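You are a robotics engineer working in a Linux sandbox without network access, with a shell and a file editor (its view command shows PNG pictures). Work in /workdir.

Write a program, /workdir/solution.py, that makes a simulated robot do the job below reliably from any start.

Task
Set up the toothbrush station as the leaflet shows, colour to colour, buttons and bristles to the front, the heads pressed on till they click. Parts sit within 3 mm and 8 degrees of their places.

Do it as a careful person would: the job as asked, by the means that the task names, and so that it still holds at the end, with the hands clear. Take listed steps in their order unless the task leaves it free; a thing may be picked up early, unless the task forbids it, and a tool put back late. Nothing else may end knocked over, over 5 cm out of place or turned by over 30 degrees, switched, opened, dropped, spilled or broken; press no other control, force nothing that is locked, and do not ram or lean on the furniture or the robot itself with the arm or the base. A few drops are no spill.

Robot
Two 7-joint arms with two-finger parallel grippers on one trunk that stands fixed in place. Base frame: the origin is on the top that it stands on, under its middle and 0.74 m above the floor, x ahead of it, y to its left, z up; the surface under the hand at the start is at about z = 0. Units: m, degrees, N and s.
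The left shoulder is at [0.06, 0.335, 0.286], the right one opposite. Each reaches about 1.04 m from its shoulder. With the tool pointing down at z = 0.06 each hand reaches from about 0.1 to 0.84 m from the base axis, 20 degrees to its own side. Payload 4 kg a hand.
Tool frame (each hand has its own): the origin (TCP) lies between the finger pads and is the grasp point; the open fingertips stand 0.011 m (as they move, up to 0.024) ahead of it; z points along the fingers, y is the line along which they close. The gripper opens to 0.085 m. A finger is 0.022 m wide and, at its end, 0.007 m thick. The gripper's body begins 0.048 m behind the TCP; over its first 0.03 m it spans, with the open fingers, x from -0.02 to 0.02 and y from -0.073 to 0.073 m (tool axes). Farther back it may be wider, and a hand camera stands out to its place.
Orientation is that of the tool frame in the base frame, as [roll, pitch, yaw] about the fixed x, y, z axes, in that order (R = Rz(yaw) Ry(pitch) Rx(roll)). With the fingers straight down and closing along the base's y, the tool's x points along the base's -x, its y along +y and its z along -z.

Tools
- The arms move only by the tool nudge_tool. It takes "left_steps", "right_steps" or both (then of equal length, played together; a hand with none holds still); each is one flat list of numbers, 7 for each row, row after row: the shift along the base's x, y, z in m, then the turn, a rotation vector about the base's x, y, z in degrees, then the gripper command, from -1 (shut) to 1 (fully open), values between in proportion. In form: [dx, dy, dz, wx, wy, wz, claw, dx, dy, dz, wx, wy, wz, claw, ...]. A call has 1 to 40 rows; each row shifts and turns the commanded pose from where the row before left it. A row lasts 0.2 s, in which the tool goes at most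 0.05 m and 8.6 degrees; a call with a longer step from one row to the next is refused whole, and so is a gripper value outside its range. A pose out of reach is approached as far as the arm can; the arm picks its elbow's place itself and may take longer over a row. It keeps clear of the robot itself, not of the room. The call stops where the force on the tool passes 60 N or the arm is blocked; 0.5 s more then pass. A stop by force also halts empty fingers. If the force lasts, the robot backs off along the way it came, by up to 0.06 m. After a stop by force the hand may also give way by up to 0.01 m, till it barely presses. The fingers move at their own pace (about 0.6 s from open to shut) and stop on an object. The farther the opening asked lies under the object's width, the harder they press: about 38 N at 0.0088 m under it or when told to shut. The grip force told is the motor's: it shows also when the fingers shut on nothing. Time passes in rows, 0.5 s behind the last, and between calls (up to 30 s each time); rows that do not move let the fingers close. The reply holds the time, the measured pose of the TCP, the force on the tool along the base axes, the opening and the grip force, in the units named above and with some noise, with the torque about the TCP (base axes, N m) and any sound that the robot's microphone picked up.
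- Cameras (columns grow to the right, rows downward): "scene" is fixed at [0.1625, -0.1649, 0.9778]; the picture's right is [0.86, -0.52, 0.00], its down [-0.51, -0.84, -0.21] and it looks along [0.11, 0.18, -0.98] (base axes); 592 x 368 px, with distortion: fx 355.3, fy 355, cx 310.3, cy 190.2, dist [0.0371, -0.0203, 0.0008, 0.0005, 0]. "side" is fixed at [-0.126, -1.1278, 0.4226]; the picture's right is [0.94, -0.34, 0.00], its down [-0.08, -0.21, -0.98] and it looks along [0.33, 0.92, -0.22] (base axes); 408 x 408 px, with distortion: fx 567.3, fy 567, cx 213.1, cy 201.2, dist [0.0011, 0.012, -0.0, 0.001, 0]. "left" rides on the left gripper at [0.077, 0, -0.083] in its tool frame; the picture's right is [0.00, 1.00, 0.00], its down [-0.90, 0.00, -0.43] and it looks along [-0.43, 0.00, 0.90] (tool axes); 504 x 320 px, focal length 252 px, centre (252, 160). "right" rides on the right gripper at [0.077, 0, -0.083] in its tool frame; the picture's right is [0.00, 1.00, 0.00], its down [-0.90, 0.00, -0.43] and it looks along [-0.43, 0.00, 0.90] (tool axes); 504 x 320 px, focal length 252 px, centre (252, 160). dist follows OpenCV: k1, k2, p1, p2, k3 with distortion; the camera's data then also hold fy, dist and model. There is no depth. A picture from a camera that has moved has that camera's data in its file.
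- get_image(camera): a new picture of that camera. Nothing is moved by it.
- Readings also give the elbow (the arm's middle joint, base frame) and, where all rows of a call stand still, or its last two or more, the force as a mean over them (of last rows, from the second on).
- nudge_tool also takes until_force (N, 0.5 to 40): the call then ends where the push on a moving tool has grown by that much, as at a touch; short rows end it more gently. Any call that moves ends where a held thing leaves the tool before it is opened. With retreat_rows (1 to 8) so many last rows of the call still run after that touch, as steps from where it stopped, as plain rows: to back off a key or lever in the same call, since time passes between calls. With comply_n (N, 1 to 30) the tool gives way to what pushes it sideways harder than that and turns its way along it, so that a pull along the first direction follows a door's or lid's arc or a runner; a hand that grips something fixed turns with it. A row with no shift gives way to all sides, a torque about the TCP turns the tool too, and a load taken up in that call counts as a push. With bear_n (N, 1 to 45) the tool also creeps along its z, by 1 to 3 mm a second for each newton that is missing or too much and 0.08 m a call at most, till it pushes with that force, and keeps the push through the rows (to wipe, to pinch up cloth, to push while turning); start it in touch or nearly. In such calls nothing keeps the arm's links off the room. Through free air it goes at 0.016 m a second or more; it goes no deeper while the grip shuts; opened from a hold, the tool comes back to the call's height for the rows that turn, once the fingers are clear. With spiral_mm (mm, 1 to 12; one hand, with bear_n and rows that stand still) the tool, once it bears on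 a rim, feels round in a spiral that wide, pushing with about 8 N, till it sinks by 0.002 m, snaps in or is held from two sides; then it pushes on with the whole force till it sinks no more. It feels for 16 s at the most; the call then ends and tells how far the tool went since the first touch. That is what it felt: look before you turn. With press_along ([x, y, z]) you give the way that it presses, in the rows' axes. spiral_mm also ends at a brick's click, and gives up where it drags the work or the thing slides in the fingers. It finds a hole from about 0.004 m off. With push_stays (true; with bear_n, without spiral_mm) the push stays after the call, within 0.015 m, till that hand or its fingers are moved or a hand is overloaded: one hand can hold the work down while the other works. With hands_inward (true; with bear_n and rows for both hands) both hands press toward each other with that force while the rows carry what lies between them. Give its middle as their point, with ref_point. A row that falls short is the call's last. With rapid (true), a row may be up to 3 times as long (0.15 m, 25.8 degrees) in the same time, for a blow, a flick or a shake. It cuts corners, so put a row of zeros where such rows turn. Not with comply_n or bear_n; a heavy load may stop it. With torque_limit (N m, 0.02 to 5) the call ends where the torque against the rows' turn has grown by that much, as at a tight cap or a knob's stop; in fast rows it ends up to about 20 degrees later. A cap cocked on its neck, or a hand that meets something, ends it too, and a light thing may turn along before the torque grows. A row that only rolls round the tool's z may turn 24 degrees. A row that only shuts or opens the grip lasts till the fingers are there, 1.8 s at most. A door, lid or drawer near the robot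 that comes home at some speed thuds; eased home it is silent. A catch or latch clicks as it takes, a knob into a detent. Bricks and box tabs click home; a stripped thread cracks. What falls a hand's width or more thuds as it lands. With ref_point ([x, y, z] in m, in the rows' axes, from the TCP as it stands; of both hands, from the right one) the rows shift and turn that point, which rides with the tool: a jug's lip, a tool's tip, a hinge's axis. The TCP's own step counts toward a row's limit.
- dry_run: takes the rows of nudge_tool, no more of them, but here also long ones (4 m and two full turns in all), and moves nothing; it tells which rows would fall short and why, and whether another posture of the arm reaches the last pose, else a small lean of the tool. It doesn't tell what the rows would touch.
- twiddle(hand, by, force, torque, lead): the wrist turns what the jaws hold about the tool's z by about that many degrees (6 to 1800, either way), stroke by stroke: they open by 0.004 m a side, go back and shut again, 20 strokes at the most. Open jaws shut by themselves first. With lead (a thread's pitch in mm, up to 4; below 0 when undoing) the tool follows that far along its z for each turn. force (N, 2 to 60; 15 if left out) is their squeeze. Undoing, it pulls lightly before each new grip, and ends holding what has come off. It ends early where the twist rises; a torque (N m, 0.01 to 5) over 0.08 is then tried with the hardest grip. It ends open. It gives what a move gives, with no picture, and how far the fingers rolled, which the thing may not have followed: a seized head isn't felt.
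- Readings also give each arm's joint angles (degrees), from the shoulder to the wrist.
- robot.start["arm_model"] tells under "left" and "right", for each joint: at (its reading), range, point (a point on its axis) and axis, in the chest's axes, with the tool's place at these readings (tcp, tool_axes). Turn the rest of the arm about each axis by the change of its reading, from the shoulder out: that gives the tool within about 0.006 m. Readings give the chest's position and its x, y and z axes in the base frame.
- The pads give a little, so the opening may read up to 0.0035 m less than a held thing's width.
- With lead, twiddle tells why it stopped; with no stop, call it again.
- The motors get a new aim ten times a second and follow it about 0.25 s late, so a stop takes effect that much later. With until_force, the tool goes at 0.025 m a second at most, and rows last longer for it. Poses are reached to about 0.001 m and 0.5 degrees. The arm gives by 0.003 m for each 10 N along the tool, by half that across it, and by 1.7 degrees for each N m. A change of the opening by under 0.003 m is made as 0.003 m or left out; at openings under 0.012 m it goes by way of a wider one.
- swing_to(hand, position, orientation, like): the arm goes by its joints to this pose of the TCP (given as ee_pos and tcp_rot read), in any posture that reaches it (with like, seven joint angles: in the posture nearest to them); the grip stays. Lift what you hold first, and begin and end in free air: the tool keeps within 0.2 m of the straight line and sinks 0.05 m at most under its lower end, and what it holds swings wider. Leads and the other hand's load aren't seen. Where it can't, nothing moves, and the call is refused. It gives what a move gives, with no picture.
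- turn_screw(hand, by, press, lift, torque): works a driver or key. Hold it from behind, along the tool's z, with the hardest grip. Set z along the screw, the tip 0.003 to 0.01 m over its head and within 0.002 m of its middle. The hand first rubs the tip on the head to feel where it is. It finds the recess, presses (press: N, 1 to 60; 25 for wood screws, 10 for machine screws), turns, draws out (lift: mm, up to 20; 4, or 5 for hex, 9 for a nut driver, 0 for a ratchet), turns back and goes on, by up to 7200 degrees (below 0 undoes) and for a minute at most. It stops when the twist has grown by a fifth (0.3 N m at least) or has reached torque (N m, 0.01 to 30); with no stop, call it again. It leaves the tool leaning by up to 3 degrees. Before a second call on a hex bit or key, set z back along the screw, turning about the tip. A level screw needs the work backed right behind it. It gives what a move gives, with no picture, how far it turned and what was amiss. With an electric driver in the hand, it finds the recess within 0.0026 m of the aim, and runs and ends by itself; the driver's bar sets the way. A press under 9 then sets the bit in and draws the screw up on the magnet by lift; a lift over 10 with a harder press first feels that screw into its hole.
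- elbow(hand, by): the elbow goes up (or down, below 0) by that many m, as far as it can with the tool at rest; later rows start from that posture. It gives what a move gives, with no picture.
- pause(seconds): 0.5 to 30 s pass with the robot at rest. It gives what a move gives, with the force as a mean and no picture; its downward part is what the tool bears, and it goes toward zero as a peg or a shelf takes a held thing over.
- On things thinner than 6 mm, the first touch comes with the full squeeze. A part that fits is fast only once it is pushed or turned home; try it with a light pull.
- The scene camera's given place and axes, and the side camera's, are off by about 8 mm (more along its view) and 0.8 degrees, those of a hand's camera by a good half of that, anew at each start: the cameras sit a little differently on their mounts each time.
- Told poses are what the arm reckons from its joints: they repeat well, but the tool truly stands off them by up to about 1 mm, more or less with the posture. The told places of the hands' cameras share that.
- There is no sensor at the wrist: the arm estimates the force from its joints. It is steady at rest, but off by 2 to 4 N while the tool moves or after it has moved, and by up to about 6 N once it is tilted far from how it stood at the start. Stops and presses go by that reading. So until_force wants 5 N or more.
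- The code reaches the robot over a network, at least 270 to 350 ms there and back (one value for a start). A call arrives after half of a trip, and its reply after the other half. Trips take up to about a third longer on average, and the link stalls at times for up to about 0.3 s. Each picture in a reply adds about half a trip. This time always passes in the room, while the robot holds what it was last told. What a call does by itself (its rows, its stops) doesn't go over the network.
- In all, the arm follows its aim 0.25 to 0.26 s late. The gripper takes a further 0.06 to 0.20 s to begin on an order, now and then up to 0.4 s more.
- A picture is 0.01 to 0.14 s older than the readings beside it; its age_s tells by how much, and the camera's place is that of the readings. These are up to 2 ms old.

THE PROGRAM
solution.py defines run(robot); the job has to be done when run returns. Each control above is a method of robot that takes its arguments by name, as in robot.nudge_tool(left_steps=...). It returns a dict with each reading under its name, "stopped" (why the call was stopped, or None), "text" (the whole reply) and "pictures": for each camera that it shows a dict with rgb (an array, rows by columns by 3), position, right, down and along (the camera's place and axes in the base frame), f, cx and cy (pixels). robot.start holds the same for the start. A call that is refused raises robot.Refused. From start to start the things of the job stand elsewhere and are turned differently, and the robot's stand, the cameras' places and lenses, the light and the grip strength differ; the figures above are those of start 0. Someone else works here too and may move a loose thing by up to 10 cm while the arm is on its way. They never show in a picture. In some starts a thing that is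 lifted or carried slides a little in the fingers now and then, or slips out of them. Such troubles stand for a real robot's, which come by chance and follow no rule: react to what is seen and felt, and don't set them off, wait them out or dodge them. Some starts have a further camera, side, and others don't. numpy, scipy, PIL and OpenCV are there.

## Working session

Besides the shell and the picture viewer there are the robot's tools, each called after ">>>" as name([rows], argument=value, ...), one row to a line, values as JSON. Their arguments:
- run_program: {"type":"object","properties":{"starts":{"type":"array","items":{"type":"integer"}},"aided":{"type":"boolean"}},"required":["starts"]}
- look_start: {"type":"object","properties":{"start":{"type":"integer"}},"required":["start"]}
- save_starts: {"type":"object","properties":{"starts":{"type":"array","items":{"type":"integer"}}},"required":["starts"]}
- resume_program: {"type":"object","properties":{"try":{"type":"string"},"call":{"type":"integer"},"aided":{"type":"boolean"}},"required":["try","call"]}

Start 0 reads:
clock: 0.0
left_ee_pos: [0.444, 0.1191, 0.2969]
left_tcp_rot: [180.0, 0.0, 180.0]
left_force: [0.0, 0.0, 0.0]
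left_moment: [0.0, 0.0, 0.0]
left_opening: 0.0853
left_finger_force: 0.1
left_joint angles: [2.6, 22.9, -38.4, 84.9, 14.4, 77.2, 138.0]
left_elbow: [0.221, 0.329, 0.6751]
right_ee_pos: [0.416, -0.1954, 0.2899]
right_tcp_rot: [179.9, 0.1, 180.0]
right_force: [0.0, 0.0, 0.0]
right_moment: [0.0, 0.0, 0.0]
right_opening: 0.0853
right_finger_force: 0.0
right_joint angles: [-22.6, 19.8, -58.1, 95.8, 17.4, 74.1, 141.2]
right_elbow: [0.1839, -0.391, 0.6829]
chest position: [0.0001, -0.0, 0.2857]
chest axes: [[1.0, 0.0, 0.0], [0.0, 1.0, 0.0], [0.0, 0.0, 1.0]]
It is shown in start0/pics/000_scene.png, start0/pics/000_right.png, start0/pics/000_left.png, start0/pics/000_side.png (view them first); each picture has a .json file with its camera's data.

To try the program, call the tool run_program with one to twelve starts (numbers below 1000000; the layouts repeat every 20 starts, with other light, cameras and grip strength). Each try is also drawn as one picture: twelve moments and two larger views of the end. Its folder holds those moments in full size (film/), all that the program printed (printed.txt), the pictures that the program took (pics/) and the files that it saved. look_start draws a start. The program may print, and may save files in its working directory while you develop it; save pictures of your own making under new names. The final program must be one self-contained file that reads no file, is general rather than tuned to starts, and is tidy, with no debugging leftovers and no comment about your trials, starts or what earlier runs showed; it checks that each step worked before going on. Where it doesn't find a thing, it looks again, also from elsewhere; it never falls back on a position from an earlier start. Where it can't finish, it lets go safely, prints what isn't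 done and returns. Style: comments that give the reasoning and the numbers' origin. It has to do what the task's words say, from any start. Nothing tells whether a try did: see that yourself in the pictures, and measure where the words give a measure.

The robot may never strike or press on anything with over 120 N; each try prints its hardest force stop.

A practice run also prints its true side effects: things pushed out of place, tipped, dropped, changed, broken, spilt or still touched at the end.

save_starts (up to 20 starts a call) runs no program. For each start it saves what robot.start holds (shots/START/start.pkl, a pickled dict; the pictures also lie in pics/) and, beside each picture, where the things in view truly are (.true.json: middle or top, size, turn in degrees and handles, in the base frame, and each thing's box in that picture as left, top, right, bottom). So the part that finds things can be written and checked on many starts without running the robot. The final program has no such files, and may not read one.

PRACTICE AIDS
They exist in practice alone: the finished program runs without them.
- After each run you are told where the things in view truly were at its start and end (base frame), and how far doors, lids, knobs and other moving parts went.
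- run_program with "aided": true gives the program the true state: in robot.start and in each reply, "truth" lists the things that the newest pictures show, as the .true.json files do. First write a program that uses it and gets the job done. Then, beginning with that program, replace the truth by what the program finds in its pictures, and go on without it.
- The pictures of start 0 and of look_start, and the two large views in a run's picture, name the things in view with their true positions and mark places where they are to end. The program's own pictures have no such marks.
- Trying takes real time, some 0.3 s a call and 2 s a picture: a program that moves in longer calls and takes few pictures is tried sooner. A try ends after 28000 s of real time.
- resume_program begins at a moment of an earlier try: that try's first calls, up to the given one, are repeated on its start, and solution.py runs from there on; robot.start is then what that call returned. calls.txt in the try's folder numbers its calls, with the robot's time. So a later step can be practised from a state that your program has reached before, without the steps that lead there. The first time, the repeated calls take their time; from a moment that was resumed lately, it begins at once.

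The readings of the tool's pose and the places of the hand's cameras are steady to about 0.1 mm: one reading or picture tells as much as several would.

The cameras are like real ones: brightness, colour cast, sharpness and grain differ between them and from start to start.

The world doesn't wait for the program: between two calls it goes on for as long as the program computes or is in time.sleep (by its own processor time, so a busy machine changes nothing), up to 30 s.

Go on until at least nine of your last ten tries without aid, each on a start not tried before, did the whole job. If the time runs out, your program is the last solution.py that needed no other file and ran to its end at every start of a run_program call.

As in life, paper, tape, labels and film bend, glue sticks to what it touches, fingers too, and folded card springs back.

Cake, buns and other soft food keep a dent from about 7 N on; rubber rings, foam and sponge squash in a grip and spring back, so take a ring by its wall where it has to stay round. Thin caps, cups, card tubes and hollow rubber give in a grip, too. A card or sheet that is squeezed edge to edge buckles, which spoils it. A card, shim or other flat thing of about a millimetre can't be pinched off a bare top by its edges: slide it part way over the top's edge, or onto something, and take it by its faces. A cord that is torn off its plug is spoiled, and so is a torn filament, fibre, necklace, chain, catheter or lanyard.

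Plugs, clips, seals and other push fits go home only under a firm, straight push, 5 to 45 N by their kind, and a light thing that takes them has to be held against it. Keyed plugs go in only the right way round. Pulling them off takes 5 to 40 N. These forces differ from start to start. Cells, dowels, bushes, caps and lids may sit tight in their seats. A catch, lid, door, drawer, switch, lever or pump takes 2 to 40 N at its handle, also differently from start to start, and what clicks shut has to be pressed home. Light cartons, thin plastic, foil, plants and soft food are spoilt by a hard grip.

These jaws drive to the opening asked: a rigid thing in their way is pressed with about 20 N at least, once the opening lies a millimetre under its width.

```bash
cd /workdir; ls -laR . | head -50; cat start0/pics/*.json; nproc; free -g; python3 -V; python3 -c "import cv2, scipy, numpy; print(cv2.__version__, scipy.__version__, numpy.__version__)"; pip list 2>/dev/null | head -50
```

```text
.:
total 16
drwxr-xr-x  4 agent agent 4096 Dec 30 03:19 .
drwxr-xr-x 22 root  root  4096 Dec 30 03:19 ..
drwxr-xr-x  2 agent agent 4096 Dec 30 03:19 pics
drwxr-xr-x  3 agent agent 4096 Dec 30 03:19 start0

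./pics:
total 8
drwxr-xr-x 2 agent agent 4096 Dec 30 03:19 .
drwxr-xr-x 4 agent agent 4096 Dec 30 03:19 ..

./start0:
total 12
drwxr-xr-x 3 agent agent 4096 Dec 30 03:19 .
drwxr-xr-x 4 agent agent 4096 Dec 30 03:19 ..
drwxr-xr-x 2 agent agent 4096 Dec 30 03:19 pics

./start0/pics:
total 1044
drwxr-xr-x 2 agent agent   4096 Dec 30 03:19 .
drwxr-xr-x 3 agent agent   4096 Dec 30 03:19 ..
-rw-r--r-- 1 agent agent    194 Jan  1  1970 000_left.json
-rw-r--r-- 1 agent agent 215982 Jan  1  1970 000_left.png
-rw-r--r-- 1 agent agent    198 Jan  1  1970 000_right.json
-rw-r--r-- 1 agent agent 230342 Jan  1  1970 000_right.png
-rw-r--r-- 1 agent agent    275 Jan  1  1970 000_scene.json
-rw-r--r-- 1 agent agent 313693 Jan  1  1970 000_scene.png
-rw-r--r-- 1 agent agent    272 Jan  1  1970 000_side.json
-rw-r--r-- 1 agent agent 275600 Jan  1  1970 000_side.png
{"position": [0.3667, 0.1196, 0.3796], "right": [0.0006, 1.0, -0.0011], "down": [0.9031, -0.0, 0.4294], "along": [0.4294, -0.0013, -0.9031], "f": 252.5, "cx": 252.0, "cy": 160.0, "age_s": 0.027}{"position": [0.3393, -0.1949, 0.3728], "right": [0.0005, 1.0, -0.0003], "down": [0.9023, -0.0003, 0.4312], "along": [0.4312, -0.0004, -0.9023], "f": 252.5, "cx": 252.0, "cy": 160.0, "age_s": 0.043}{"position": [0.1625, -0.1649, 0.9778], "right": [0.8562, -0.5167, 0.0], "down": [-0.5057, -0.838, -0.2051], "along": [0.106, 0.1756, -0.9787], "f": 355.3, "cx": 310.3, "cy": 190.2, "fy": 355.0, "dist": [0.0371, -0.0203, 0.0008, 0.0005, 0], "model": "radial", "age_s": 0.034}{"position": [-0.126, -1.1278, 0.4226], "right": [0.9402, -0.3406, 0.0], "down": [-0.0755, -0.2083, -0.9751], "along": [0.3321, 0.9168, -0.2216], "f": 567.3, "cx": 213.1, "cy": 201.2, "fy": 567.0, "dist": [0.0011, 0.012, -0.0, 0.001, 0], "model": "radial", "age_s": 0.025}2
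               total        used        free      shared  buff/cache   available
Mem:               3           0           3           0           0           3
Swap:              0           0           0
Python 3.13.15
4.12.0 1.16.1 2.3.5
```

View /workdir/start0/pics/000_scene.png

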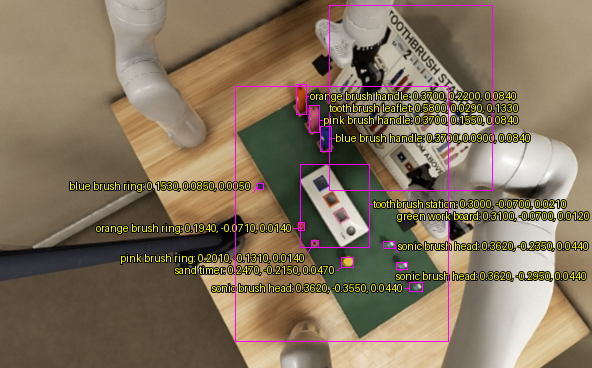

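View /workdir/start0/pics/000_right.png

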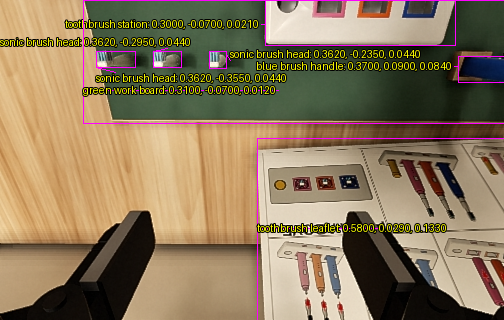

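View /workdir/start0/pics/000_left.png

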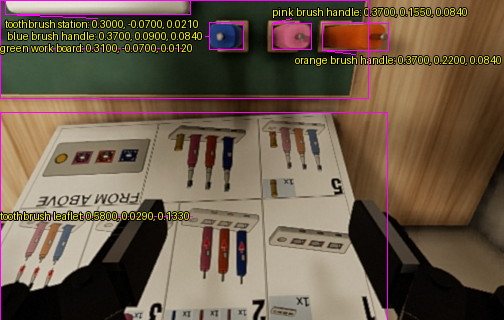

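View /workdir/start0/pics/000_side.png

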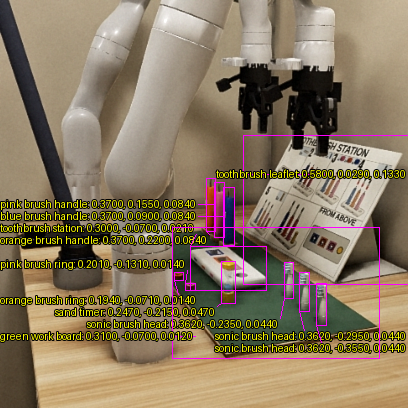

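>>> save_starts(starts=[0,1,2,3,4,5,6,7,8,9,10,11,12,13,14,15,16,17,18,19])

```text
shots/0: start.pkl, pics/000_scene.true.json, pics/000_right.true.json, pics/000_left.true.json, pics/000_side.true.json
shots/1: start.pkl, pics/000_scene.true.json, pics/000_right.true.json, pics/000_left.true.json, pics/000_side.true.json
shots/2: start.pkl, pics/000_scene.true.json, pics/000_right.true.json, pics/000_left.true.json, pics/000_side.true.json
shots/3: start.pkl, pics/000_scene.true.json, pics/000_right.true.json, pics/000_left.true.json, pics/000_side.true.json
shots/4: start.pkl, pics/000_scene.true.json, pics/000_right.true.json, pics/000_left.true.json, pics/000_side.true.json
shots/5: start.pkl, pics/000_scene.true.json, pics/000_right.true.json, pics/000_left.true.json, pics/000_side.true.json
shots/6: start.pkl, pics/000_scene.true.json, pics/000_right.true.json, pics/000_left.true.json, pics/000_side.true.json
shots/7: start.pkl, pics/000_scene.true.json, pics/000_right.true.json, pics/000_left.true.json, pics/000_side.true.json
shots/8: start.pkl, pics/000_scene.true.json, pics/000_right.true.json, pics/000_left.true.json, pics/000_side.true.json
shots/9: start.pkl, pics/000_scene.true.json, pics/000_right.true.json, pics/000_left.true.json, pics/000_side.true.json
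shots/10: start.pkl, pics/000_scene.true.json, pics/000_right.true.json, pics/000_left.true.json, pics/000_side.true.json
shots/11: start.pkl, pics/000_scene.true.json, pics/000_right.true.json, pics/000_left.true.json, pics/000_side.true.json
shots/12: start.pkl, pics/000_scene.true.json, pics/000_right.true.json, pics/000_left.true.json, pics/000_side.true.json
shots/13: start.pkl, pics/000_scene.true.json, pics/000_right.true.json, pics/000_left.true.json, pics/000_side.true.json
shots/14: start.pkl, pics/000_scene.true.json, pics/000_right.true.json, pics/000_left.true.json, pics/000_side.true.json
shots/15: start.pkl, pics/000_scene.true.json, pics/000_right.true.json, pics/000_left.true.json, pics/000_side.true.json
shots/16: start.pkl, pics/000_scene.true.json, pics/000_right.true.json, pics/000_left.true.json, pics/000_side.true.json
shots/17: start.pkl, pics/000_scene.true.json, pics/000_right.true.json, pics/000_left.true.json, pics/000_side.true.json
shots/18: start.pkl, pics/000_scene.true.json, pics/000_right.true.json, pics/000_left.true.json, pics/000_side.true.json
shots/19: start.pkl, pics/000_scene.true.json, pics/000_right.true.json, pics/000_left.true.json, pics/000_side.true.json
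```

>>> look_start(start=1)

```text
clock: 0.0
left_ee_pos: [0.391, 0.2412, 0.3005]
left_tcp_rot: [180.0, 0.0, -179.9]
left_force: [0.0, 0.0, 0.0]
left_moment: [0.0, 0.0, 0.0]
left_opening: 0.0851
left_finger_force: 0.0
left_joint angles: [133.0, -41.8, 74.2, 103.1, 39.8, 90.4, 116.5]
left_elbow: [0.255, 0.5249, 0.604]
right_ee_pos: [0.4444, -0.1197, 0.2581]
right_tcp_rot: [180.0, 0.0, -180.0]
right_force: [0.0, 0.0, 0.0]
right_moment: [0.0, 0.0, 0.0]
right_opening: 0.0851
right_finger_force: 0.0
right_joint angles: [6.5, 23.4, -31.9, 90.1, 12.9, 70.1, 139.3]
right_elbow: [0.2237, -0.3181, 0.673]
chest position: [0.0001, 0.0, 0.2857]
chest axes: [[1.0, 0.0, 0.0], [0.0, 1.0, 0.0], [0.0, 0.0, 1.0]]
pictures: runs/002_start1/pics/000_scene.png, runs/002_start1/pics/000_right.png, runs/002_start1/pics/000_left.png, runs/002_start1/pics/000_side.png
```

```bash
cd /workdir; ls shots/0 shots/0/pics; cat shots/0/pics/000_scene.true.json; echo; python3 -c "
import pickle
d=pickle.load(open('shots/0/start.pkl','rb'))
for k,v in d.items():
    if k=='pictures':
        for c,p in v.items(): print(c,{a:(b if a!='rgb' else b.shape) for a,b in p.items()})
    else: print(k,v)
"; for i in $(seq 0 19); do ls shots/$i/pics | grep -c png; done | tr '\n' ' '
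```

```text
shots/0:
pics
start.pkl

shots/0/pics:
000_left.json
000_left.png
000_left.true.json
000_right.json
000_right.png
000_right.true.json
000_scene.json
000_scene.png
000_scene.true.json
000_side.json
000_side.png
000_side.true.json
{"time_s": 0.0, "things": [{"name": "blue brush handle", "centre": [0.37, 0.09, 0.084], "size": [0.027, 0.023, 0.15], "yaw": -90.0, "tilt": 0, "foot_top_z": [0.009, 0.159], "box": [320, 126, 331, 151]}, {"name": "blue brush ring", "centre": [0.153, 0.085, 0.005], "size": [0.019, 0.019, 0.009], "yaw": -23.0, "tilt": 180, "foot_top_z": [0.0, 0.009], "box": [257, 183, 263, 189]}, {"name": "orange brush handle", "centre": [0.37, 0.22, 0.084], "size": [0.027, 0.023, 0.15], "yaw": -90.0, "tilt": 0, "foot_top_z": [0.009, 0.159], "box": [296, 84, 306, 114]}, {"name": "orange brush ring", "centre": [0.194, -0.071, 0.014], "size": [0.019, 0.019, 0.009], "yaw": -56.0, "tilt": 0, "foot_top_z": [0.009, 0.018], "box": [298, 222, 304, 230]}, {"name": "pink brush handle", "centre": [0.37, 0.155, 0.084], "size": [0.027, 0.023, 0.15], "yaw": -90.0, "tilt": 0, "foot_top_z": [0.009, 0.159], "box": [309, 105, 319, 132]}, {"name": "pink brush ring", "centre": [0.201, -0.131, 0.014], "size": [0.019, 0.019, 0.009], "yaw": 56.0, "tilt": 0, "foot_top_z": [0.009, 0.018], "box": [311, 240, 318, 247]}, {"name": "sand timer", "centre": [0.247, -0.215, 0.047], "size": [0.024, 0.024, 0.076], "yaw": 74.0, "tilt": 0, "foot_top_z": [0.009, 0.085], "box": [341, 257, 353, 267]}, {"name": "sonic brush head", "centre": [0.362, -0.235, 0.044], "size": [0.014, 0.02, 0.07], "yaw": -90.0, "tilt": 0, "foot_top_z": [0.009, 0.079], "box": [383, 241, 394, 248]}, {"name": "sonic brush head", "centre": [0.362, -0.295, 0.044], "size": [0.014, 0.02, 0.07], "yaw": -90.0, "tilt": 0, "foot_top_z":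 [0.009, 0.079], "box": [396, 262, 407, 269]}, {"name": "sonic brush head", "centre": [0.362, -0.355, 0.044], "size": [0.014, 0.02, 0.07], "yaw": -90.0, "tilt": 0, "foot_top_z": [0.009, 0.079], "box": [409, 282, 422, 291]}, {"name": "toothbrush leaflet", "centre": [0.58, 0.029, 0.133], "size": [0.42, 0.193, 0.265], "yaw": -87.0, "tilt": 0, "foot_top_z": [0.0, 0.265], "box": [329, 5, 492, 190]}, {"name": "toothbrush station", "centre": [0.3, -0.07, 0.021], "size": [0.216, 0.09, 0.024], "yaw": -90.0, "tilt": 0, "foot_top_z": [0.009, 0.033], "box": [300, 164, 369, 247]}, {"name": "green work board", "centre": [0.31, -0.07, 0.012], "size": [0.66, 0.28, 0.023], "yaw": -90.0, "tilt": 0, "foot_top_z": [0.0, 0.023], "box": [235, 86, 448, 341]}]}
stopped None
text clock: 0.0
left_ee_pos: [0.444, 0.1191, 0.2969]
left_tcp_rot: [180.0, 0.0, 180.0]
left_force: [0.0, 0.0, 0.0]
left_moment: [0.0, 0.0, 0.0]
left_opening: 0.0853
left_finger_force: 0.1
left_joint angles: [2.6, 22.9, -38.4, 84.9, 14.4, 77.2, 138.0]
left_elbow: [0.221, 0.329, 0.6751]
right_ee_pos: [0.416, -0.1954, 0.2899]
right_tcp_rot: [179.9, 0.1, 180.0]
right_force: [0.0, 0.0, 0.0]
right_moment: [0.0, 0.0, 0.0]
right_opening: 0.0853
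right_finger_force: 0.0
right_joint angles: [-22.6, 19.8, -58.1, 95.8, 17.4, 74.1, 141.2]
right_elbow: [0.1839, -0.391, 0.6829]
chest position: [0.0001, -0.0, 0.2857]
chest axes: [[1.0, 0.0, 0.0], [0.0, 1.0, 0.0], [0.0, 0.0, 1.0]]
clock 0.0
left_ee_pos [0.444, 0.1191, 0.2969]
left_tcp_rot [180.0, 0.0, 180.0]
left_force [0.0, 0.0, 0.0]
left_moment [0.0, 0.0, 0.0]
left_opening 0.0853
left_finger_force 0.1
left_joint angles [2.6, 22.9, -38.4, 84.9, 14.4, 77.2, 138.0]
left_elbow [0.221, 0.329, 0.6751]
right_ee_pos [0.416, -0.1954, 0.2899]
right_tcp_rot [179.9, 0.1, 180.0]
right_force [0.0, 0.0, 0.0]
right_moment [0.0, 0.0, 0.0]
right_opening 0.0853
right_finger_force 0.0
right_joint angles [-22.6, 19.8, -58.1, 95.8, 17.4, 74.1, 141.2]
right_elbow [0.1839, -0.391, 0.6829]
chest position [0.0001, -0.0, 0.2857]
chest axes [[1.0, 0.0, 0.0], [0.0, 1.0, 0.0], [0.0, 0.0, 1.0]]
scene {'position': array([ 0.1625, -0.1649,  0.9778]), 'right': array([ 0.8562, -0.5167,  0.    ]), 'down': array([-0.5057, -0.838 , -0.2051]), 'along': array([ 0.106 ,  0.1756, -0.9787]), 'f': 355.3, 'cx': 310.3, 'cy': 190.2, 'fy': 355.0, 'dist': array([ 0.0371, -0.0203,  0.0008,  0.0005,  0.    ]), 'model': 'radial', 'age_s': 0.034, 'rgb': (368, 592, 3)}
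right {'position': array([ 0.3393, -0.1949,  0.3728]), 'right': array([ 5.e-04,  1.e+00, -3.e-04]), 'down': array([ 9.023e-01, -3.000e-04,  4.312e-01]), 'along': array([ 4.312e-01, -4.000e-04, -9.023e-01]), 'f': 252.5, 'cx': 252.0, 'cy': 160.0, 'age_s': 0.043, 'rgb': (320, 504, 3)}
left {'position': array([0.3667, 0.1196, 0.3796]), 'right': array([ 6.0e-04,  1.0e+00, -1.1e-03]), 'down': array([ 0.9031, -0.    ,  0.4294]), 'along': array([ 0.4294, -0.0013, -0.9031]), 'f': 252.5, 'cx': 252.0, 'cy': 160.0, 'age_s': 0.027, 'rgb': (320, 504, 3)}
side {'position': array([-0.126 , -1.1278,  0.4226]), 'right': array([ 0.9402, -0.3406,  0.    ]), 'down': array([-0.0755, -0.2083, -0.9751]), 'along': array([ 0.3321,  0.9168, -0.2216]), 'f': 567.3, 'cx': 213.1, 'cy': 201.2, 'fy': 567.0, 'dist': array([ 0.0011,  0.012 , -0.    ,  0.001 ,  0.    ]), 'model': 'radial', 'age_s': 0.025, 'rgb': (408, 408, 3)}
arm_model {'left': {'at': [2.63, 22.95, -38.41, 84.9, 14.36, 77.17, 137.99], 'range': [[-175.0, 175.0], [-126.0, 126.0], [-175.0, 175.0], [2.0, 145.0], [-175.0, 175.0], [-117.0, 117.0], [-175.0, 175.0]], 'point': [[0.06, 0.33, -0.1283], [0.0602, 0.3354, 0.0], [0.1425, 0.338, 0.1938], [0.2205, 0.3294, 0.389], [0.3676, 0.1885, 0.3442], [0.4442, 0.1193, 0.3207], [0.444, 0.1191, 0.1532]], 'axis': [[0.0, 0.0, -1.0], [0.0458, 0.9989, 0.0], [0.3895, -0.0179, 0.9209], [0.6074, 0.7565, -0.2422], [0.7242, -0.6527, -0.2224], [0.6694, 0.7429, -0.0004], [-0.0006, 0.0, -1.0]], 'slides': [False, False, False, False, False, False, False], 'tcp': [0.4439, 0.1191, 0.0112], 'tool_axes': [[-1.0, 0.0002, 0.0006], [0.0002, 1.0, 0.0], [-0.0006, 0.0, -1.0]]}, 'right': {'at': [-22.6, 19.83, -58.13, 95.8, 17.42, 74.06, 141.16], 'range': [[-175.0, 175.0], [-126.0, 126.0], [-175.0, 175.0], [2.0, 145.0], [-175.0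, 175.0], [-117.0, 117.0], [-175.0, 175.0]], 'point': [[0.06, -0.33, -0.1283], [0.0579, -0.335, 0.0], [0.1214, -0.3683, 0.1979], [0.1838, -0.3906, 0.3977], [0.3366, -0.2598, 0.3426], [0.4159, -0.1958, 0.3136], [0.4159, -0.1955, 0.1462]], 'axis': [[0.0, 0.0, 1.0], [0.3843, 0.9232, 0.0], [-0.3131, 0.1303, -0.9407], [-0.5347, 0.7945, 0.288], [-0.7493, -0.6033, 0.2732], [-0.6271, 0.7789, 0.0001], [-0.0011, -0.001, 1.0]], 'slides': [False, False, False, False, False, False, False], 'tcp': [0.4161, -0.1953, 0.0041], 'tool_axes': [[-1.0, 0.0001, -0.0011], [0.0001, 1.0, 0.001], [0.0011, 0.001, -1.0]]}}
4 4 4 4 4 4 4 4 4 4 4 4 4 4 4 4 4 4 4 4 
```

```bash
cd /workdir; mkdir -p dev; cat > dev/tr.py <<'E'
import json,glob,sys
for i in range(20):
    th={}
    for c in ['scene','left','right','side']:
        for t in json.load(open(f'shots/{i}/pics/000_{c}.true.json'))['things']:
            th[(t['name'],tuple(t['centre']))]=t
    print('---',i)
    for k in sorted(th):
        t=th[k]; print('  ',t['name'],t['centre'],t['size'],t['yaw'],t['tilt'],{a:b for a,b in t.items() if a not in('name','centre','size','yaw','tilt','box','foot_top_z')} or '')
E
python3 dev/tr.py | head -90
python3 - <<'E'
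import cv2,numpy as np
ims=[cv2.imread(f'/workdir/shots/{i}/pics/000_scene.png') for i in range(20)]
print([im.shape for im in ims])
ims=[cv2.resize(im,(592,368)) for im in ims]
cv2.imwrite('/workdir/dev/m0.png',np.vstack([np.hstack(ims[r*3:r*3+3]) for r in range(3)]))
cv2.imwrite('/workdir/dev/m1.png',np.vstack([np.hstack(ims[9+r*3:9+r*3+3]) for r in range(3)]))
E
```

```text
--- 0
   blue brush handle [0.37, 0.09, 0.084] [0.027, 0.023, 0.15] -90.0 0 
   blue brush ring [0.153, 0.085, 0.005] [0.019, 0.019, 0.009] -23.0 180 
   green work board [0.31, -0.07, 0.012] [0.66, 0.28, 0.023] -90.0 0 
   orange brush handle [0.37, 0.22, 0.084] [0.027, 0.023, 0.15] -90.0 0 
   orange brush ring [0.194, -0.071, 0.014] [0.019, 0.019, 0.009] -56.0 0 
   pink brush handle [0.37, 0.155, 0.084] [0.027, 0.023, 0.15] -90.0 0 
   pink brush ring [0.201, -0.131, 0.014] [0.019, 0.019, 0.009] 56.0 0 
   sand timer [0.247, -0.215, 0.047] [0.024, 0.024, 0.076] 74.0 0 
   sonic brush head [0.362, -0.355, 0.044] [0.014, 0.02, 0.07] -90.0 0 
   sonic brush head [0.362, -0.295, 0.044] [0.014, 0.02, 0.07] -90.0 0 
   sonic brush head [0.362, -0.235, 0.044] [0.014, 0.02, 0.07] -90.0 0 
   toothbrush leaflet [0.58, 0.029, 0.133] [0.42, 0.193, 0.265] -87.0 0 
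   toothbrush station [0.3, -0.07, 0.021] [0.216, 0.09, 0.024] -90.0 0 
--- 1
   blue brush handle [0.42, 0.19, 0.084] [0.027, 0.023, 0.15] -90.0 0 
   blue brush ring [0.201, 0.287, 0.005] [0.019, 0.019, 0.009] -110.0 0 
   green work board [0.36, 0.03, 0.012] [0.66, 0.28, 0.023] -90.0 0 
   orange brush handle [0.42, 0.32, 0.084] [0.027, 0.023, 0.15] -90.0 0 
   orange brush ring [0.242, 0.192, 0.014] [0.019, 0.019, 0.009] 153.0 0 
   pink brush handle [0.42, 0.255, 0.084] [0.027, 0.023, 0.15] -90.0 0 
   pink brush ring [0.199, 0.186, 0.005] [0.019, 0.019, 0.009] 22.0 0 
   sand timer [0.243, -0.257, 0.047] [0.024, 0.024, 0.076] -36.0 0 
   sonic brush head [0.412, -0.255, 0.044] [0.014, 0.02, 0.07] -90.0 0 
   sonic brush head [0.412, -0.195, 0.044] [0.014, 0.02, 0.07] -90.0 0 
   sonic brush head [0.412, -0.135, 0.044] [0.014, 0.02, 0.07] -90.0 0 
   toothbrush leaflet [0.631, 0.096, 0.133] [0.42, 0.193, 0.265] -86.0 0 
   toothbrush station [0.35, 0.03, 0.021] [0.216, 0.09, 0.024] -90.0 0 
--- 2
   blue brush handle [0.37, 0.19, 0.084] [0.027, 0.023, 0.15] -90.0 0 
   blue brush ring [0.147, 0.225, 0.005] [0.019, 0.019, 0.009] 173.0 0 
   green work board [0.31, 0.03, 0.012] [0.66, 0.28, 0.023] -90.0 0 
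   orange brush handle [0.37, 0.32, 0.084] [0.027, 0.023, 0.15] -90.0 0 
   orange brush ring [0.147, 0.15, 0.005] [0.019, 0.019, 0.009] -23.0 0 
   pink brush handle [0.37, 0.255, 0.084] [0.027, 0.023, 0.15] -90.0 0 
   pink brush ring [0.222, 0.084, 0.014] [0.019, 0.019, 0.009] 47.0 0 
   sand timer [0.126, -0.131, 0.012] [0.024, 0.024, 0.076] 89.0 90 
   sonic brush head [0.362, -0.255, 0.044] [0.014, 0.02, 0.07] -90.0 0 
   sonic brush head [0.362, -0.195, 0.044] [0.014, 0.02, 0.07] -90.0 0 
   sonic brush head [0.362, -0.135, 0.044] [0.014, 0.02, 0.07] -90.0 0 
   toothbrush leaflet [0.576, 0.059, 0.133] [0.42, 0.193, 0.265] -88.0 0 
   toothbrush station [0.3, 0.03, 0.021] [0.216, 0.09, 0.024] -90.0 0 
--- 3
   blue brush handle [0.32, 0.19, 0.084] [0.027, 0.023, 0.15] -90.0 0 
   blue brush ring [0.098, 0.399, 0.005] [0.019, 0.019, 0.009] -4.0 0 
   green work board [0.26, 0.03, 0.012] [0.66, 0.28, 0.023] -90.0 0 
   orange brush handle [0.32, 0.32, 0.084] [0.027, 0.023, 0.15] -90.0 0 
   orange brush ring [0.175, 0.118, 0.014] [0.019, 0.019, 0.009] 105.0 0 
   pink brush handle [0.32, 0.255, 0.084] [0.027, 0.023, 0.15] -90.0 0 
   pink brush ring [0.167, 0.289, 0.014] [0.019, 0.019, 0.009] 171.0 0 
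   sand timer [0.181, -0.245, 0.047] [0.024, 0.024, 0.076] -173.0 0 
   sonic brush head [0.312, -0.255, 0.044] [0.014, 0.02, 0.07] -90.0 0 
   sonic brush head [0.312, -0.195, 0.044] [0.014, 0.02, 0.07] -90.0 0 
   sonic brush head [0.312, -0.135, 0.044] [0.014, 0.02, 0.07] -90.0 0 
   toothbrush leaflet [0.534, 0.024, 0.133] [0.42, 0.193, 0.265] -90.0 0 
   toothbrush station [0.25, 0.03, 0.021] [0.216, 0.09, 0.024] -90.0 0 
--- 4
   blue brush handle [0.37, 0.19, 0.084] [0.027, 0.023, 0.15] -90.0 0 
   blue brush ring [0.216, 0.118, 0.014] [0.019, 0.019, 0.009] -51.0 0 
   green work board [0.31, 0.03, 0.012] [0.66, 0.28, 0.023] -90.0 0 
   orange brush handle [0.37, 0.32, 0.084] [0.027, 0.023, 0.15] -90.0 0 
   orange brush ring [0.234, 0.169, 0.014] [0.019, 0.019, 0.009] -56.0 0 
   pink brush handle [0.37, 0.255, 0.084] [0.027, 0.023, 0.15] -90.0 0 
   pink brush ring [0.165, 0.42, 0.005] [0.019, 0.019, 0.009] -39.0 0 
   sand timer [0.202, -0.042, 0.047] [0.024, 0.024, 0.076] 152.0 0 
   sonic brush head [0.362, -0.255, 0.044] [0.014, 0.02, 0.07] -90.0 0 
   sonic brush head [0.362, -0.195, 0.044] [0.014, 0.02, 0.07] -90.0 0 
   sonic brush head [0.362, -0.135, 0.044] [0.014, 0.02, 0.07] -90.0 0 
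   toothbrush leaflet [0.566, 0.02, 0.133] [0.42, 0.193, 0.265] -89.0 0 
   toothbrush station [0.3, 0.03, 0.021] [0.216, 0.09, 0.024] -90.0 0 
--- 5
   blue brush handle [0.37, 0.04, 0.084] [0.027, 0.023, 0.15] -90.0 0 
   blue brush ring [0.199, 0.121, 0.014] [0.019, 0.019, 0.009] -125.0 0 
   green work board [0.31, -0.12, 0.012] [0.66, 0.28, 0.023] -90.0 0 
   orange brush handle [0.37, 0.17, 0.084] [0.027, 0.023, 0.15] -90.0 0 
   orange brush ring [0.208, -0.253, 0.014] [0.019, 0.019, 0.009] 11.0 0 
   pink brush handle [0.37, 0.105, 0.084] [0.027, 0.023, 0.15] -90.0 0 
   pink brush ring [0.154, 0.03, 0.005] [0.019, 0.019, 0.009] 23.0 180 
   sand timer [0.212, -0.367, 0.047] [0.024, 0.024, 0.076] -164.0 0 
   sonic brush head [0.362, -0.405, 0.044] [0.014, 0.02, 0.07] -90.0 0 
   sonic brush head [0.362, -0.345, 0.044] [0.014, 0.02, 0.07] -90.0 0 
   sonic brush head [0.362, -0.285, 0.044] [0.014, 0.02, 0.07] -90.0 0 
   toothbrush leaflet [0.571, -0.084, 0.133] [0.42, 0.193, 0.265] -91.0 0 
   toothbrush station [0.3, -0.12, 0.021] [0.216, 0.09, 0.024] -90.0 0 
--- 6
   blue brush handle [0.37, 0.04, 0.084] [0.027, 0.023, 0.15] -90.0 0 
   blue brush ring [0.173, 0.272, 0.005] [0.019, 0.019, 0.009] 132.0 0 
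   green work board [0.31, -0.12, 0.012] [0.66, 0.28, 0.023] -90.0 0 
   orange brush handle [0.37, 0.17, 0.084] [0.027, 0.023, 0.15] -90.0 0 
   orange brush ring [0.173, 0.123, 0.014] [0.019, 0.019, 0.009] 112.0 0 
[(368, 592, 3), (368, 592, 3), (368, 592, 3), (368, 592, 3), (368, 592, 3), (368, 592, 3), (368, 592, 3), (368, 592, 3), (368, 592, 3), (368, 592, 3), (368, 592, 3), (368, 592, 3), (368, 592, 3), (368, 592, 3), (368, 592, 3), (368, 592, 3), (368, 592, 3), (368, 592, 3), (368, 592, 3), (368, 592, 3)]Traceback (most recent call last):
  File "/workdir/dev/tr.py", line 9, in <module>
    t=th[k]; print('  ',t['name'],t['centre'],t['size'],t['yaw'],t['tilt'],{a:b for a,b in t.items() if a not in('name','centre','size','yaw','tilt','box','foot_top_z')} or '')
             ~~~~~^^^^^^^^^^^^^^^^^^^^^^^^^^^^^^^^^^^^^^^^^^^^^^^^^^^^^^^^^^^^^^^^^^^^^^^^^^^^^^^^^^^^^^^^^^^^^^^^^^^^^^^^^^^^^^^^^^^^^^^^^^^^^^^^^^^^^^^^^^^^^^^^^^^^^^^^^^^^^^
BrokenPipeError: [Errno 32] Broken pipe
```

View /workdir/dev/m0.png

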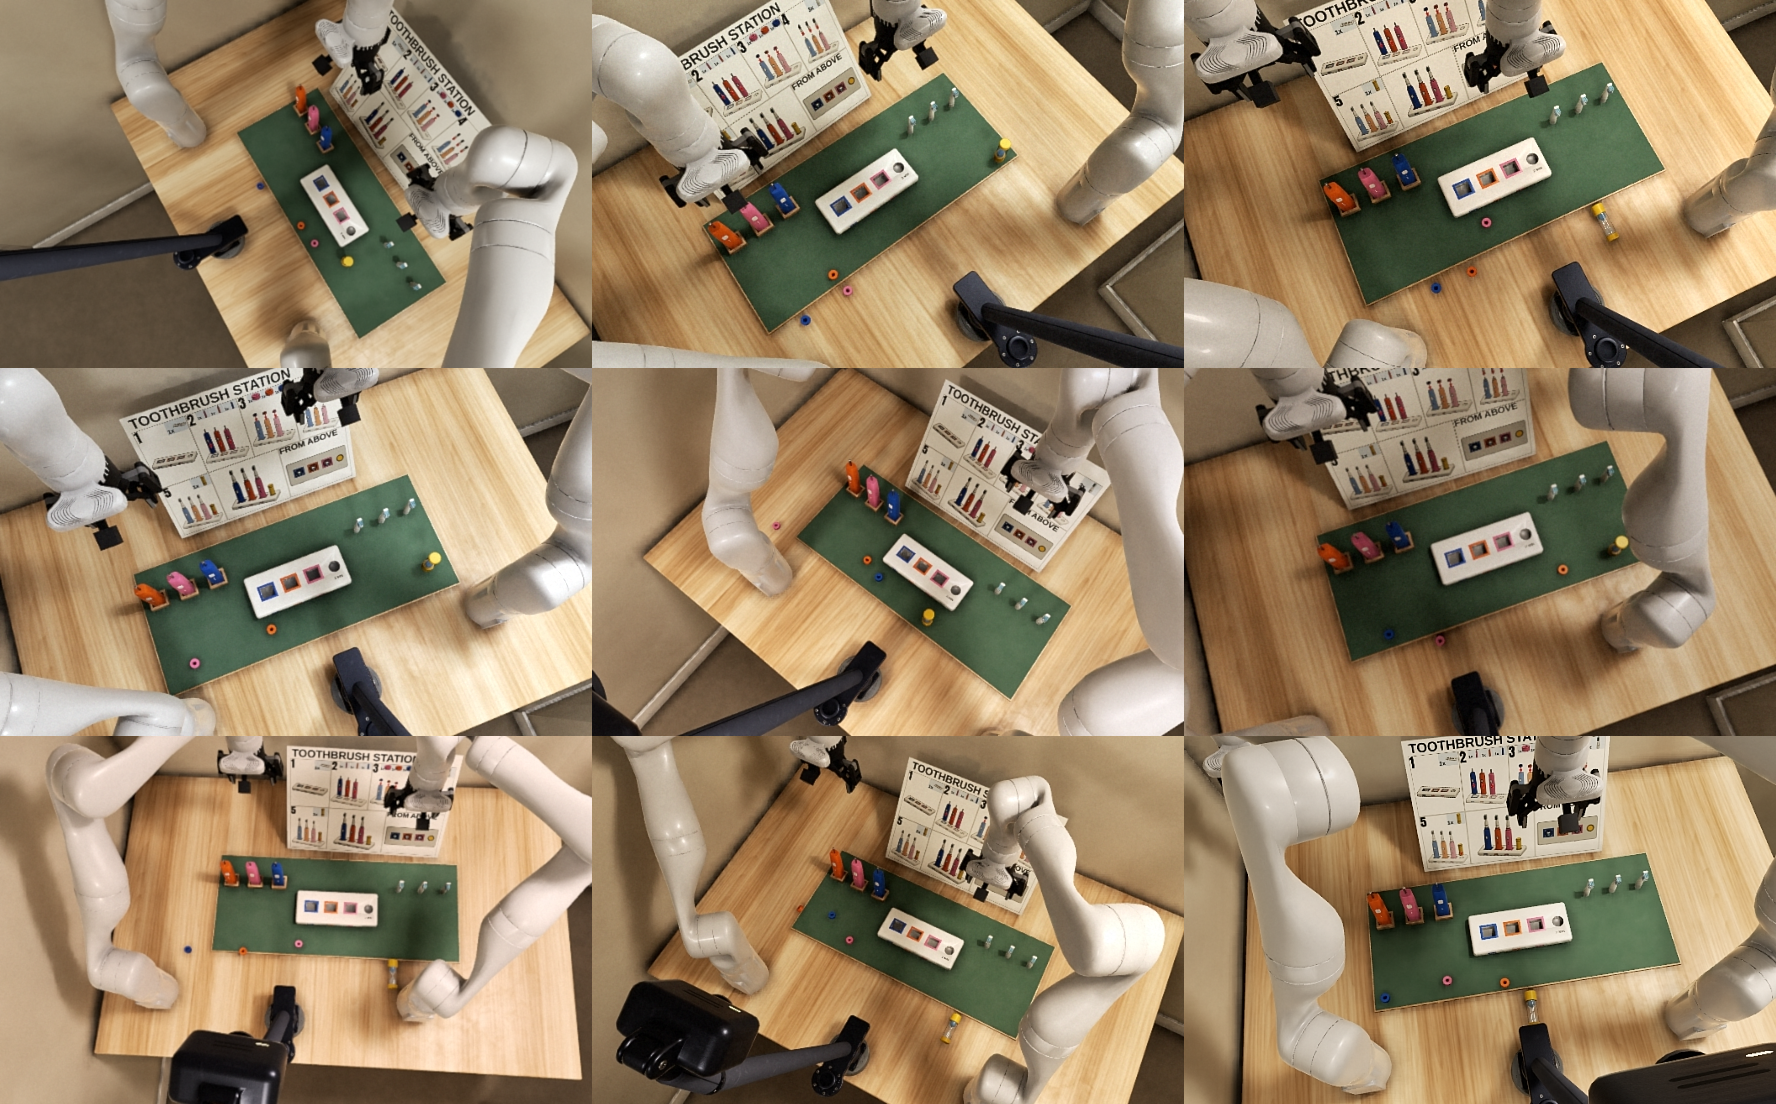

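```bash
cd /workdir; python3 dev/tr.py > dev/tr.txt; grep -E '^---|ring|timer|station|leaflet' dev/tr.txt | sed 's/\[0.019, 0.019, 0.009\]//; s/\[0.024, 0.024, 0.076\]//;s/\[0.216, 0.09, 0.024\]//;s/\[0.42, 0.193, 0.265\]//'; grep -E 'handle|head' dev/tr.txt | awk '{print $1,$2,$3,$(NF-1),$NF}' | sort | uniq -c
```

```text
--- 0
   blue brush ring [0.153, 0.085, 0.005]  -23.0 180 
   orange brush ring [0.194, -0.071, 0.014]  -56.0 0 
   pink brush ring [0.201, -0.131, 0.014]  56.0 0 
   sand timer [0.247, -0.215, 0.047]  74.0 0 
   toothbrush leaflet [0.58, 0.029, 0.133]  -87.0 0 
   toothbrush station [0.3, -0.07, 0.021]  -90.0 0 
--- 1
   blue brush ring [0.201, 0.287, 0.005]  -110.0 0 
   orange brush ring [0.242, 0.192, 0.014]  153.0 0 
   pink brush ring [0.199, 0.186, 0.005]  22.0 0 
   sand timer [0.243, -0.257, 0.047]  -36.0 0 
   toothbrush leaflet [0.631, 0.096, 0.133]  -86.0 0 
   toothbrush station [0.35, 0.03, 0.021]  -90.0 0 
--- 2
   blue brush ring [0.147, 0.225, 0.005]  173.0 0 
   orange brush ring [0.147, 0.15, 0.005]  -23.0 0 
   pink brush ring [0.222, 0.084, 0.014]  47.0 0 
   sand timer [0.126, -0.131, 0.012]  89.0 90 
   toothbrush leaflet [0.576, 0.059, 0.133]  -88.0 0 
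   toothbrush station [0.3, 0.03, 0.021]  -90.0 0 
--- 3
   blue brush ring [0.098, 0.399, 0.005]  -4.0 0 
   orange brush ring [0.175, 0.118, 0.014]  105.0 0 
   pink brush ring [0.167, 0.289, 0.014]  171.0 0 
   sand timer [0.181, -0.245, 0.047]  -173.0 0 
   toothbrush leaflet [0.534, 0.024, 0.133]  -90.0 0 
   toothbrush station [0.25, 0.03, 0.021]  -90.0 0 
--- 4
   blue brush ring [0.216, 0.118, 0.014]  -51.0 0 
   orange brush ring [0.234, 0.169, 0.014]  -56.0 0 
   pink brush ring [0.165, 0.42, 0.005]  -39.0 0 
   sand timer [0.202, -0.042, 0.047]  152.0 0 
   toothbrush leaflet [0.566, 0.02, 0.133]  -89.0 0 
   toothbrush station [0.3, 0.03, 0.021]  -90.0 0 
--- 5
   blue brush ring [0.199, 0.121, 0.014]  -125.0 0 
   orange brush ring [0.208, -0.253, 0.014]  11.0 0 
   pink brush ring [0.154, 0.03, 0.005]  23.0 180 
   sand timer [0.212, -0.367, 0.047]  -164.0 0 
   toothbrush leaflet [0.571, -0.084, 0.133]  -91.0 0 
   toothbrush station [0.3, -0.12, 0.021]  -90.0 0 
--- 6
   blue brush ring [0.173, 0.272, 0.005]  132.0 0 
   orange brush ring [0.173, 0.123, 0.014]  112.0 0 
   pink brush ring [0.2, -0.023, 0.014]  -53.0 0 
   sand timer [0.132, -0.272, 0.012]  90.0 90 
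   toothbrush leaflet [0.568, -0.187, 0.133]  -91.0 0 
   toothbrush station [0.3, -0.12, 0.021]  -90.0 0 
--- 7
   blue brush ring [0.303, 0.226, 0.014]  28.0 0 
   orange brush ring [0.281, 0.316, 0.01]  116.0 51 
   pink brush ring [0.261, 0.147, 0.014]  -15.0 0 
   sand timer [0.172, -0.194, 0.012]  90.0 90 
   toothbrush leaflet [0.636, -0.022, 0.133]  -89.0 0 
   toothbrush station [0.35, -0.02, 0.021]  -90.0 0 
--- 8
   blue brush ring [0.195, 0.284, 0.014]  14.0 0 
   orange brush ring [0.187, 0.032, 0.014]  -7.0 0 
   pink brush ring [0.211, 0.151, 0.014]  102.0 0 
   sand timer [0.122, -0.015, 0.012]  86.0 90 
   toothbrush leaflet [0.573, -0.041, 0.133]  -92.0 0 
   toothbrush station [0.3, -0.02, 0.021]  -90.0 0 
--- 9
   blue brush ring [0.231, 0.098, 0.014]  -64.0 0 
   orange brush ring [0.228, -0.067, 0.014]  -21.0 0 
   pink brush ring [0.198, 0.201, 0.005]  -159.0 0 
   sand timer [0.273, -0.011, 0.047]  67.0 0 
   toothbrush leaflet [0.627, -0.151, 0.133]  -94.0 0 
   toothbrush station [0.35, -0.07, 0.021]  -90.0 0 
--- 10
   blue brush ring [0.156, 0.217, 0.005]  86.0 0 
   orange brush ring [0.162, 0.291, 0.009]  -87.0 90 
   pink brush ring [0.157, 0.39, 0.005]  -62.0 0 
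   sand timer [0.244, -0.301, 0.012]  1.0 90 
   toothbrush leaflet [0.579, -0.021, 0.133]  -89.0 0 
   toothbrush station [0.3, 0.08, 0.021]  -90.0 0 
--- 11
   blue brush ring [0.145, 0.319, 0.005]  -129.0 0 
   orange brush ring [0.215, -0.076, 0.014]  -55.0 0 
   pink brush ring [0.16, 0.086, 0.005]  -87.0 0 
   sand timer [0.124, -0.056, 0.012]  -90.0 90 
   toothbrush leaflet [0.581, -0.01, 0.133]  -90.0 0 
   toothbrush station [0.3, 0.03, 0.021]  -90.0 0 
--- 12
   blue brush ring [0.235, 0.161, 0.014]  -130.0 0 
   orange brush ring [0.284, 0.159, 0.014]  -61.0 0 
   pink brush ring [0.235, 0.021, 0.014]  -19.0 0 
   sand timer [0.241, -0.139, 0.047]  -7.0 0 
   toothbrush leaflet [0.631, -0.116, 0.133]  -89.0 0 
   toothbrush station [0.35, -0.02, 0.021]  -90.0 0 
--- 13
   blue brush ring [0.263, 0.071, 0.014]  -68.0 0 
   orange brush ring [0.23, 0.013, 0.014]  49.0 0 
   pink brush ring [0.296, 0.226, 0.014]  -125.0 0 
   sand timer [0.257, -0.105, 0.047]  148.0 0 
   toothbrush leaflet [0.645, -0.096, 0.133]  -91.0 0 
   toothbrush station [0.35, -0.07, 0.021]  -90.0 0 
--- 14
   blue brush ring [0.246, 0.049, 0.014]  162.0 0 
   orange brush ring [0.201, -0.072, 0.005]  -165.0 0 
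   pink brush ring [0.272, 0.298, 0.014]  -31.0 0 
   sand timer [0.199, -0.274, 0.038]  152.0 0 
   toothbrush leaflet [0.646, -0.012, 0.133]  -91.0 0 
   toothbrush station [0.35, -0.02, 0.021]  -90.0 0 
--- 15
   blue brush ring [0.216, 0.347, 0.005]  117.0 0 
   orange brush ring [0.236, 0.237, 0.014]  -105.0 0 
   pink brush ring [0.221, 0.277, 0.014]  43.0 0 
   sand timer [0.248, 0.004, 0.047]  -44.0 0 
   toothbrush leaflet [0.626, 0.019, 0.133]  -87.0 0 
   toothbrush station [0.35, -0.02, 0.021]  -90.0 0 
--- 16
   blue brush ring [0.277, 0.305, 0.014]  -19.0 0 
   orange brush ring [0.252, 0.39, 0.014]  -74.0 0 
   pink brush ring [0.235, 0.225, 0.014]  76.0 0 
   sand timer [0.223, -0.083, 0.047]  45.0 0 
   toothbrush leaflet [0.616, 0.055, 0.133]  -90.0 0 
   toothbrush station [0.35, 0.08, 0.021]  -90.0 0 
--- 17
   blue brush ring [0.243, 0.29, 0.014]  142.0 0 
   orange brush ring [0.203, 0.338, 0.005]  78.0 0 
   pink brush ring [0.147, 0.166, 0.005]  173.0 0 
   sand timer [0.123, -0.068, 0.012]  -85.0 90 
   toothbrush leaflet [0.581, -0.105, 0.133]  -87.0 0 
   toothbrush station [0.3, -0.02, 0.021]  -90.0 0 
--- 18
   blue brush ring [0.198, -0.14, 0.005]  21.0 0 
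   orange brush ring [0.247, 0.173, 0.014]  62.0 0 
   pink brush ring [0.272, -0.028, 0.014]  -40.0 0 
   sand timer [0.271, -0.257, 0.047]  91.0 0 
   toothbrush leaflet [0.626, -0.109, 0.133]  -88.0 0 
   toothbrush station [0.35, -0.12, 0.021]  -90.0 0 
--- 19
   blue brush ring [0.275, 0.364, 0.005]  93.0 0 
   orange brush ring [0.195, 0.119, 0.005]  -50.0 0 
   pink brush ring [0.206, 0.048, 0.009]  96.0 90 
   sand timer [0.195, -0.142, 0.038]  -174.0 0 
   toothbrush leaflet [0.638, 0.072, 0.133]  -88.0 0 
   toothbrush station [0.35, -0.02, 0.021]  -90.0 0 
     20 blue brush handle -90.0 0
     20 orange brush handle -90.0 0
     20 pink brush handle -90.0 0
     60 sonic brush head -90.0 0
```

View /workdir/dev/m1.png

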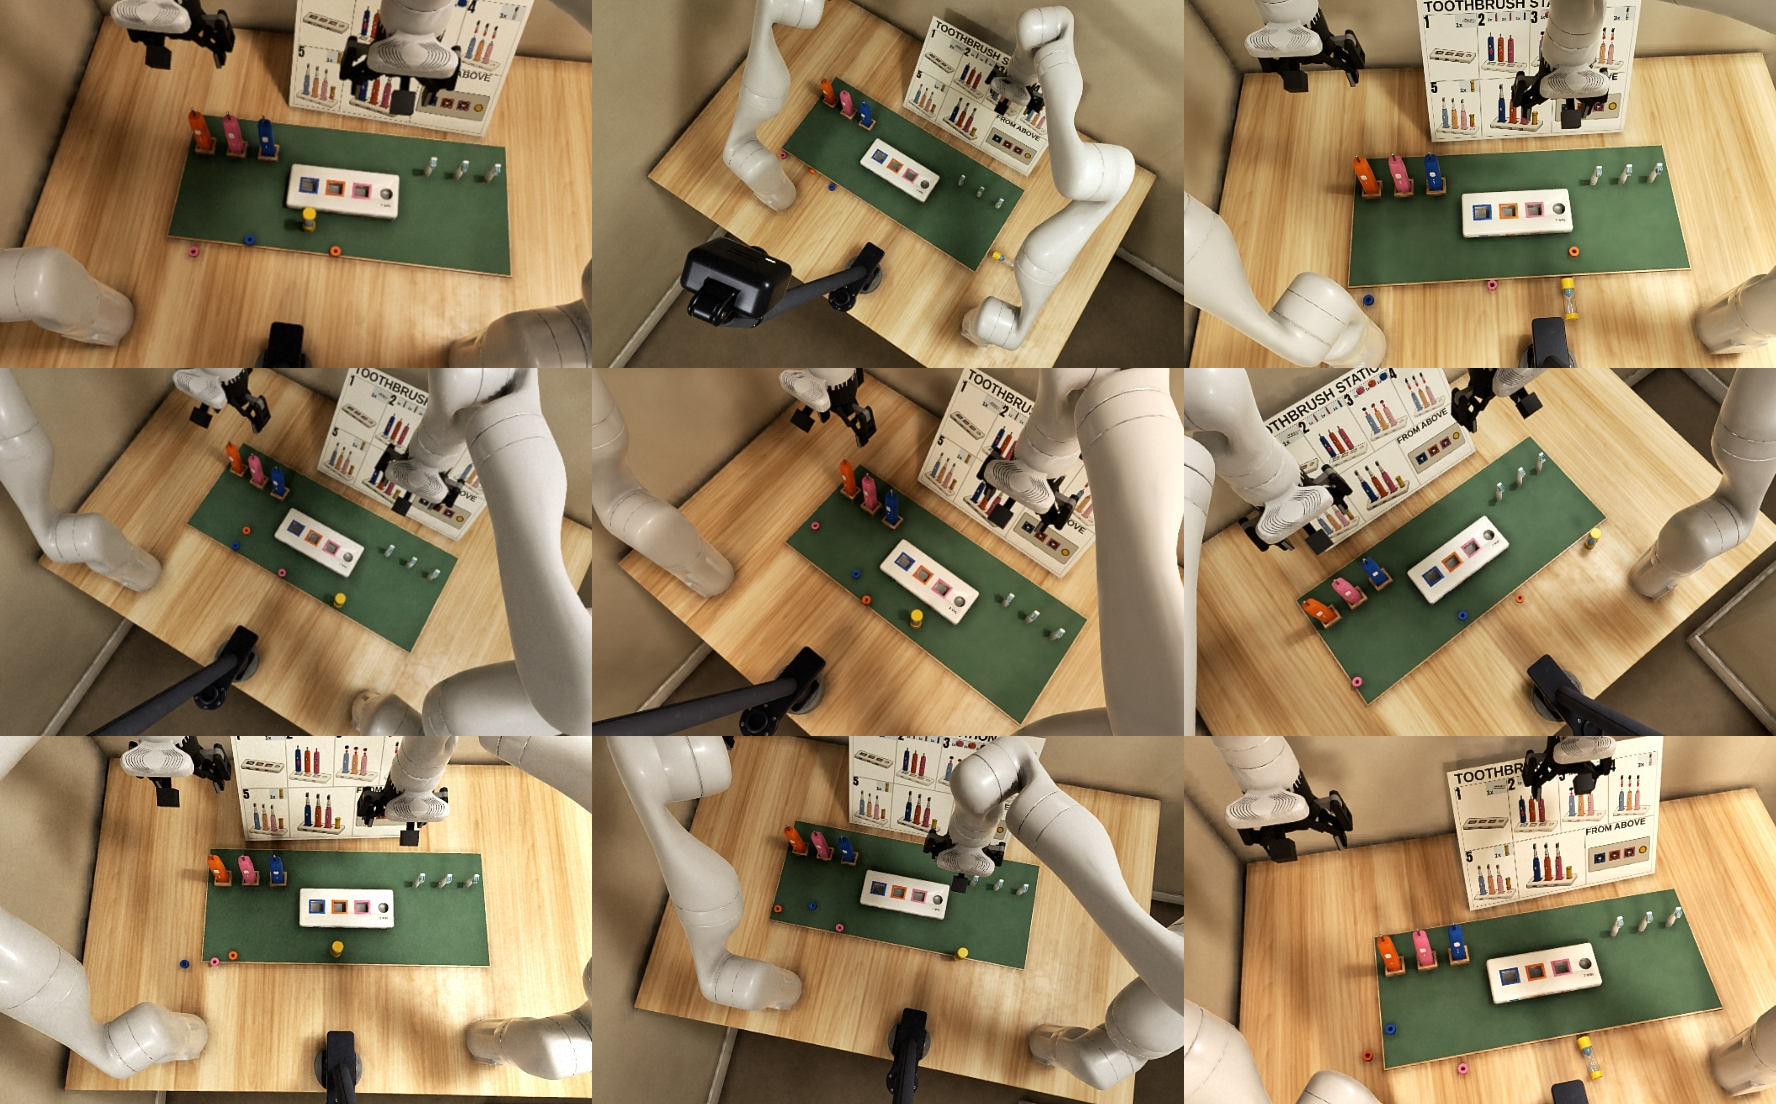

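```bash
cd /workdir; python3 - <<'E'
import cv2,numpy as np
ims=[cv2.imread(f'/workdir/shots/{i}/pics/000_side.png') for i in range(20)]
ims=[cv2.resize(im,(408,408)) for im in ims]
cv2.imwrite('/workdir/dev/m2.png',np.vstack([np.hstack(ims[r*4:r*4+4]) for r in range(3)]))
ims=[cv2.imread(f'/workdir/shots/{i}/pics/000_{c}.png')[::-1,::-1] for i in range(6) for c in('left','right')]
cv2.imwrite('/workdir/dev/m3.png',np.vstack([np.hstack(ims[r*4:r*4+4]) for r in range(3)]))
E
```

```text
(no output)
```

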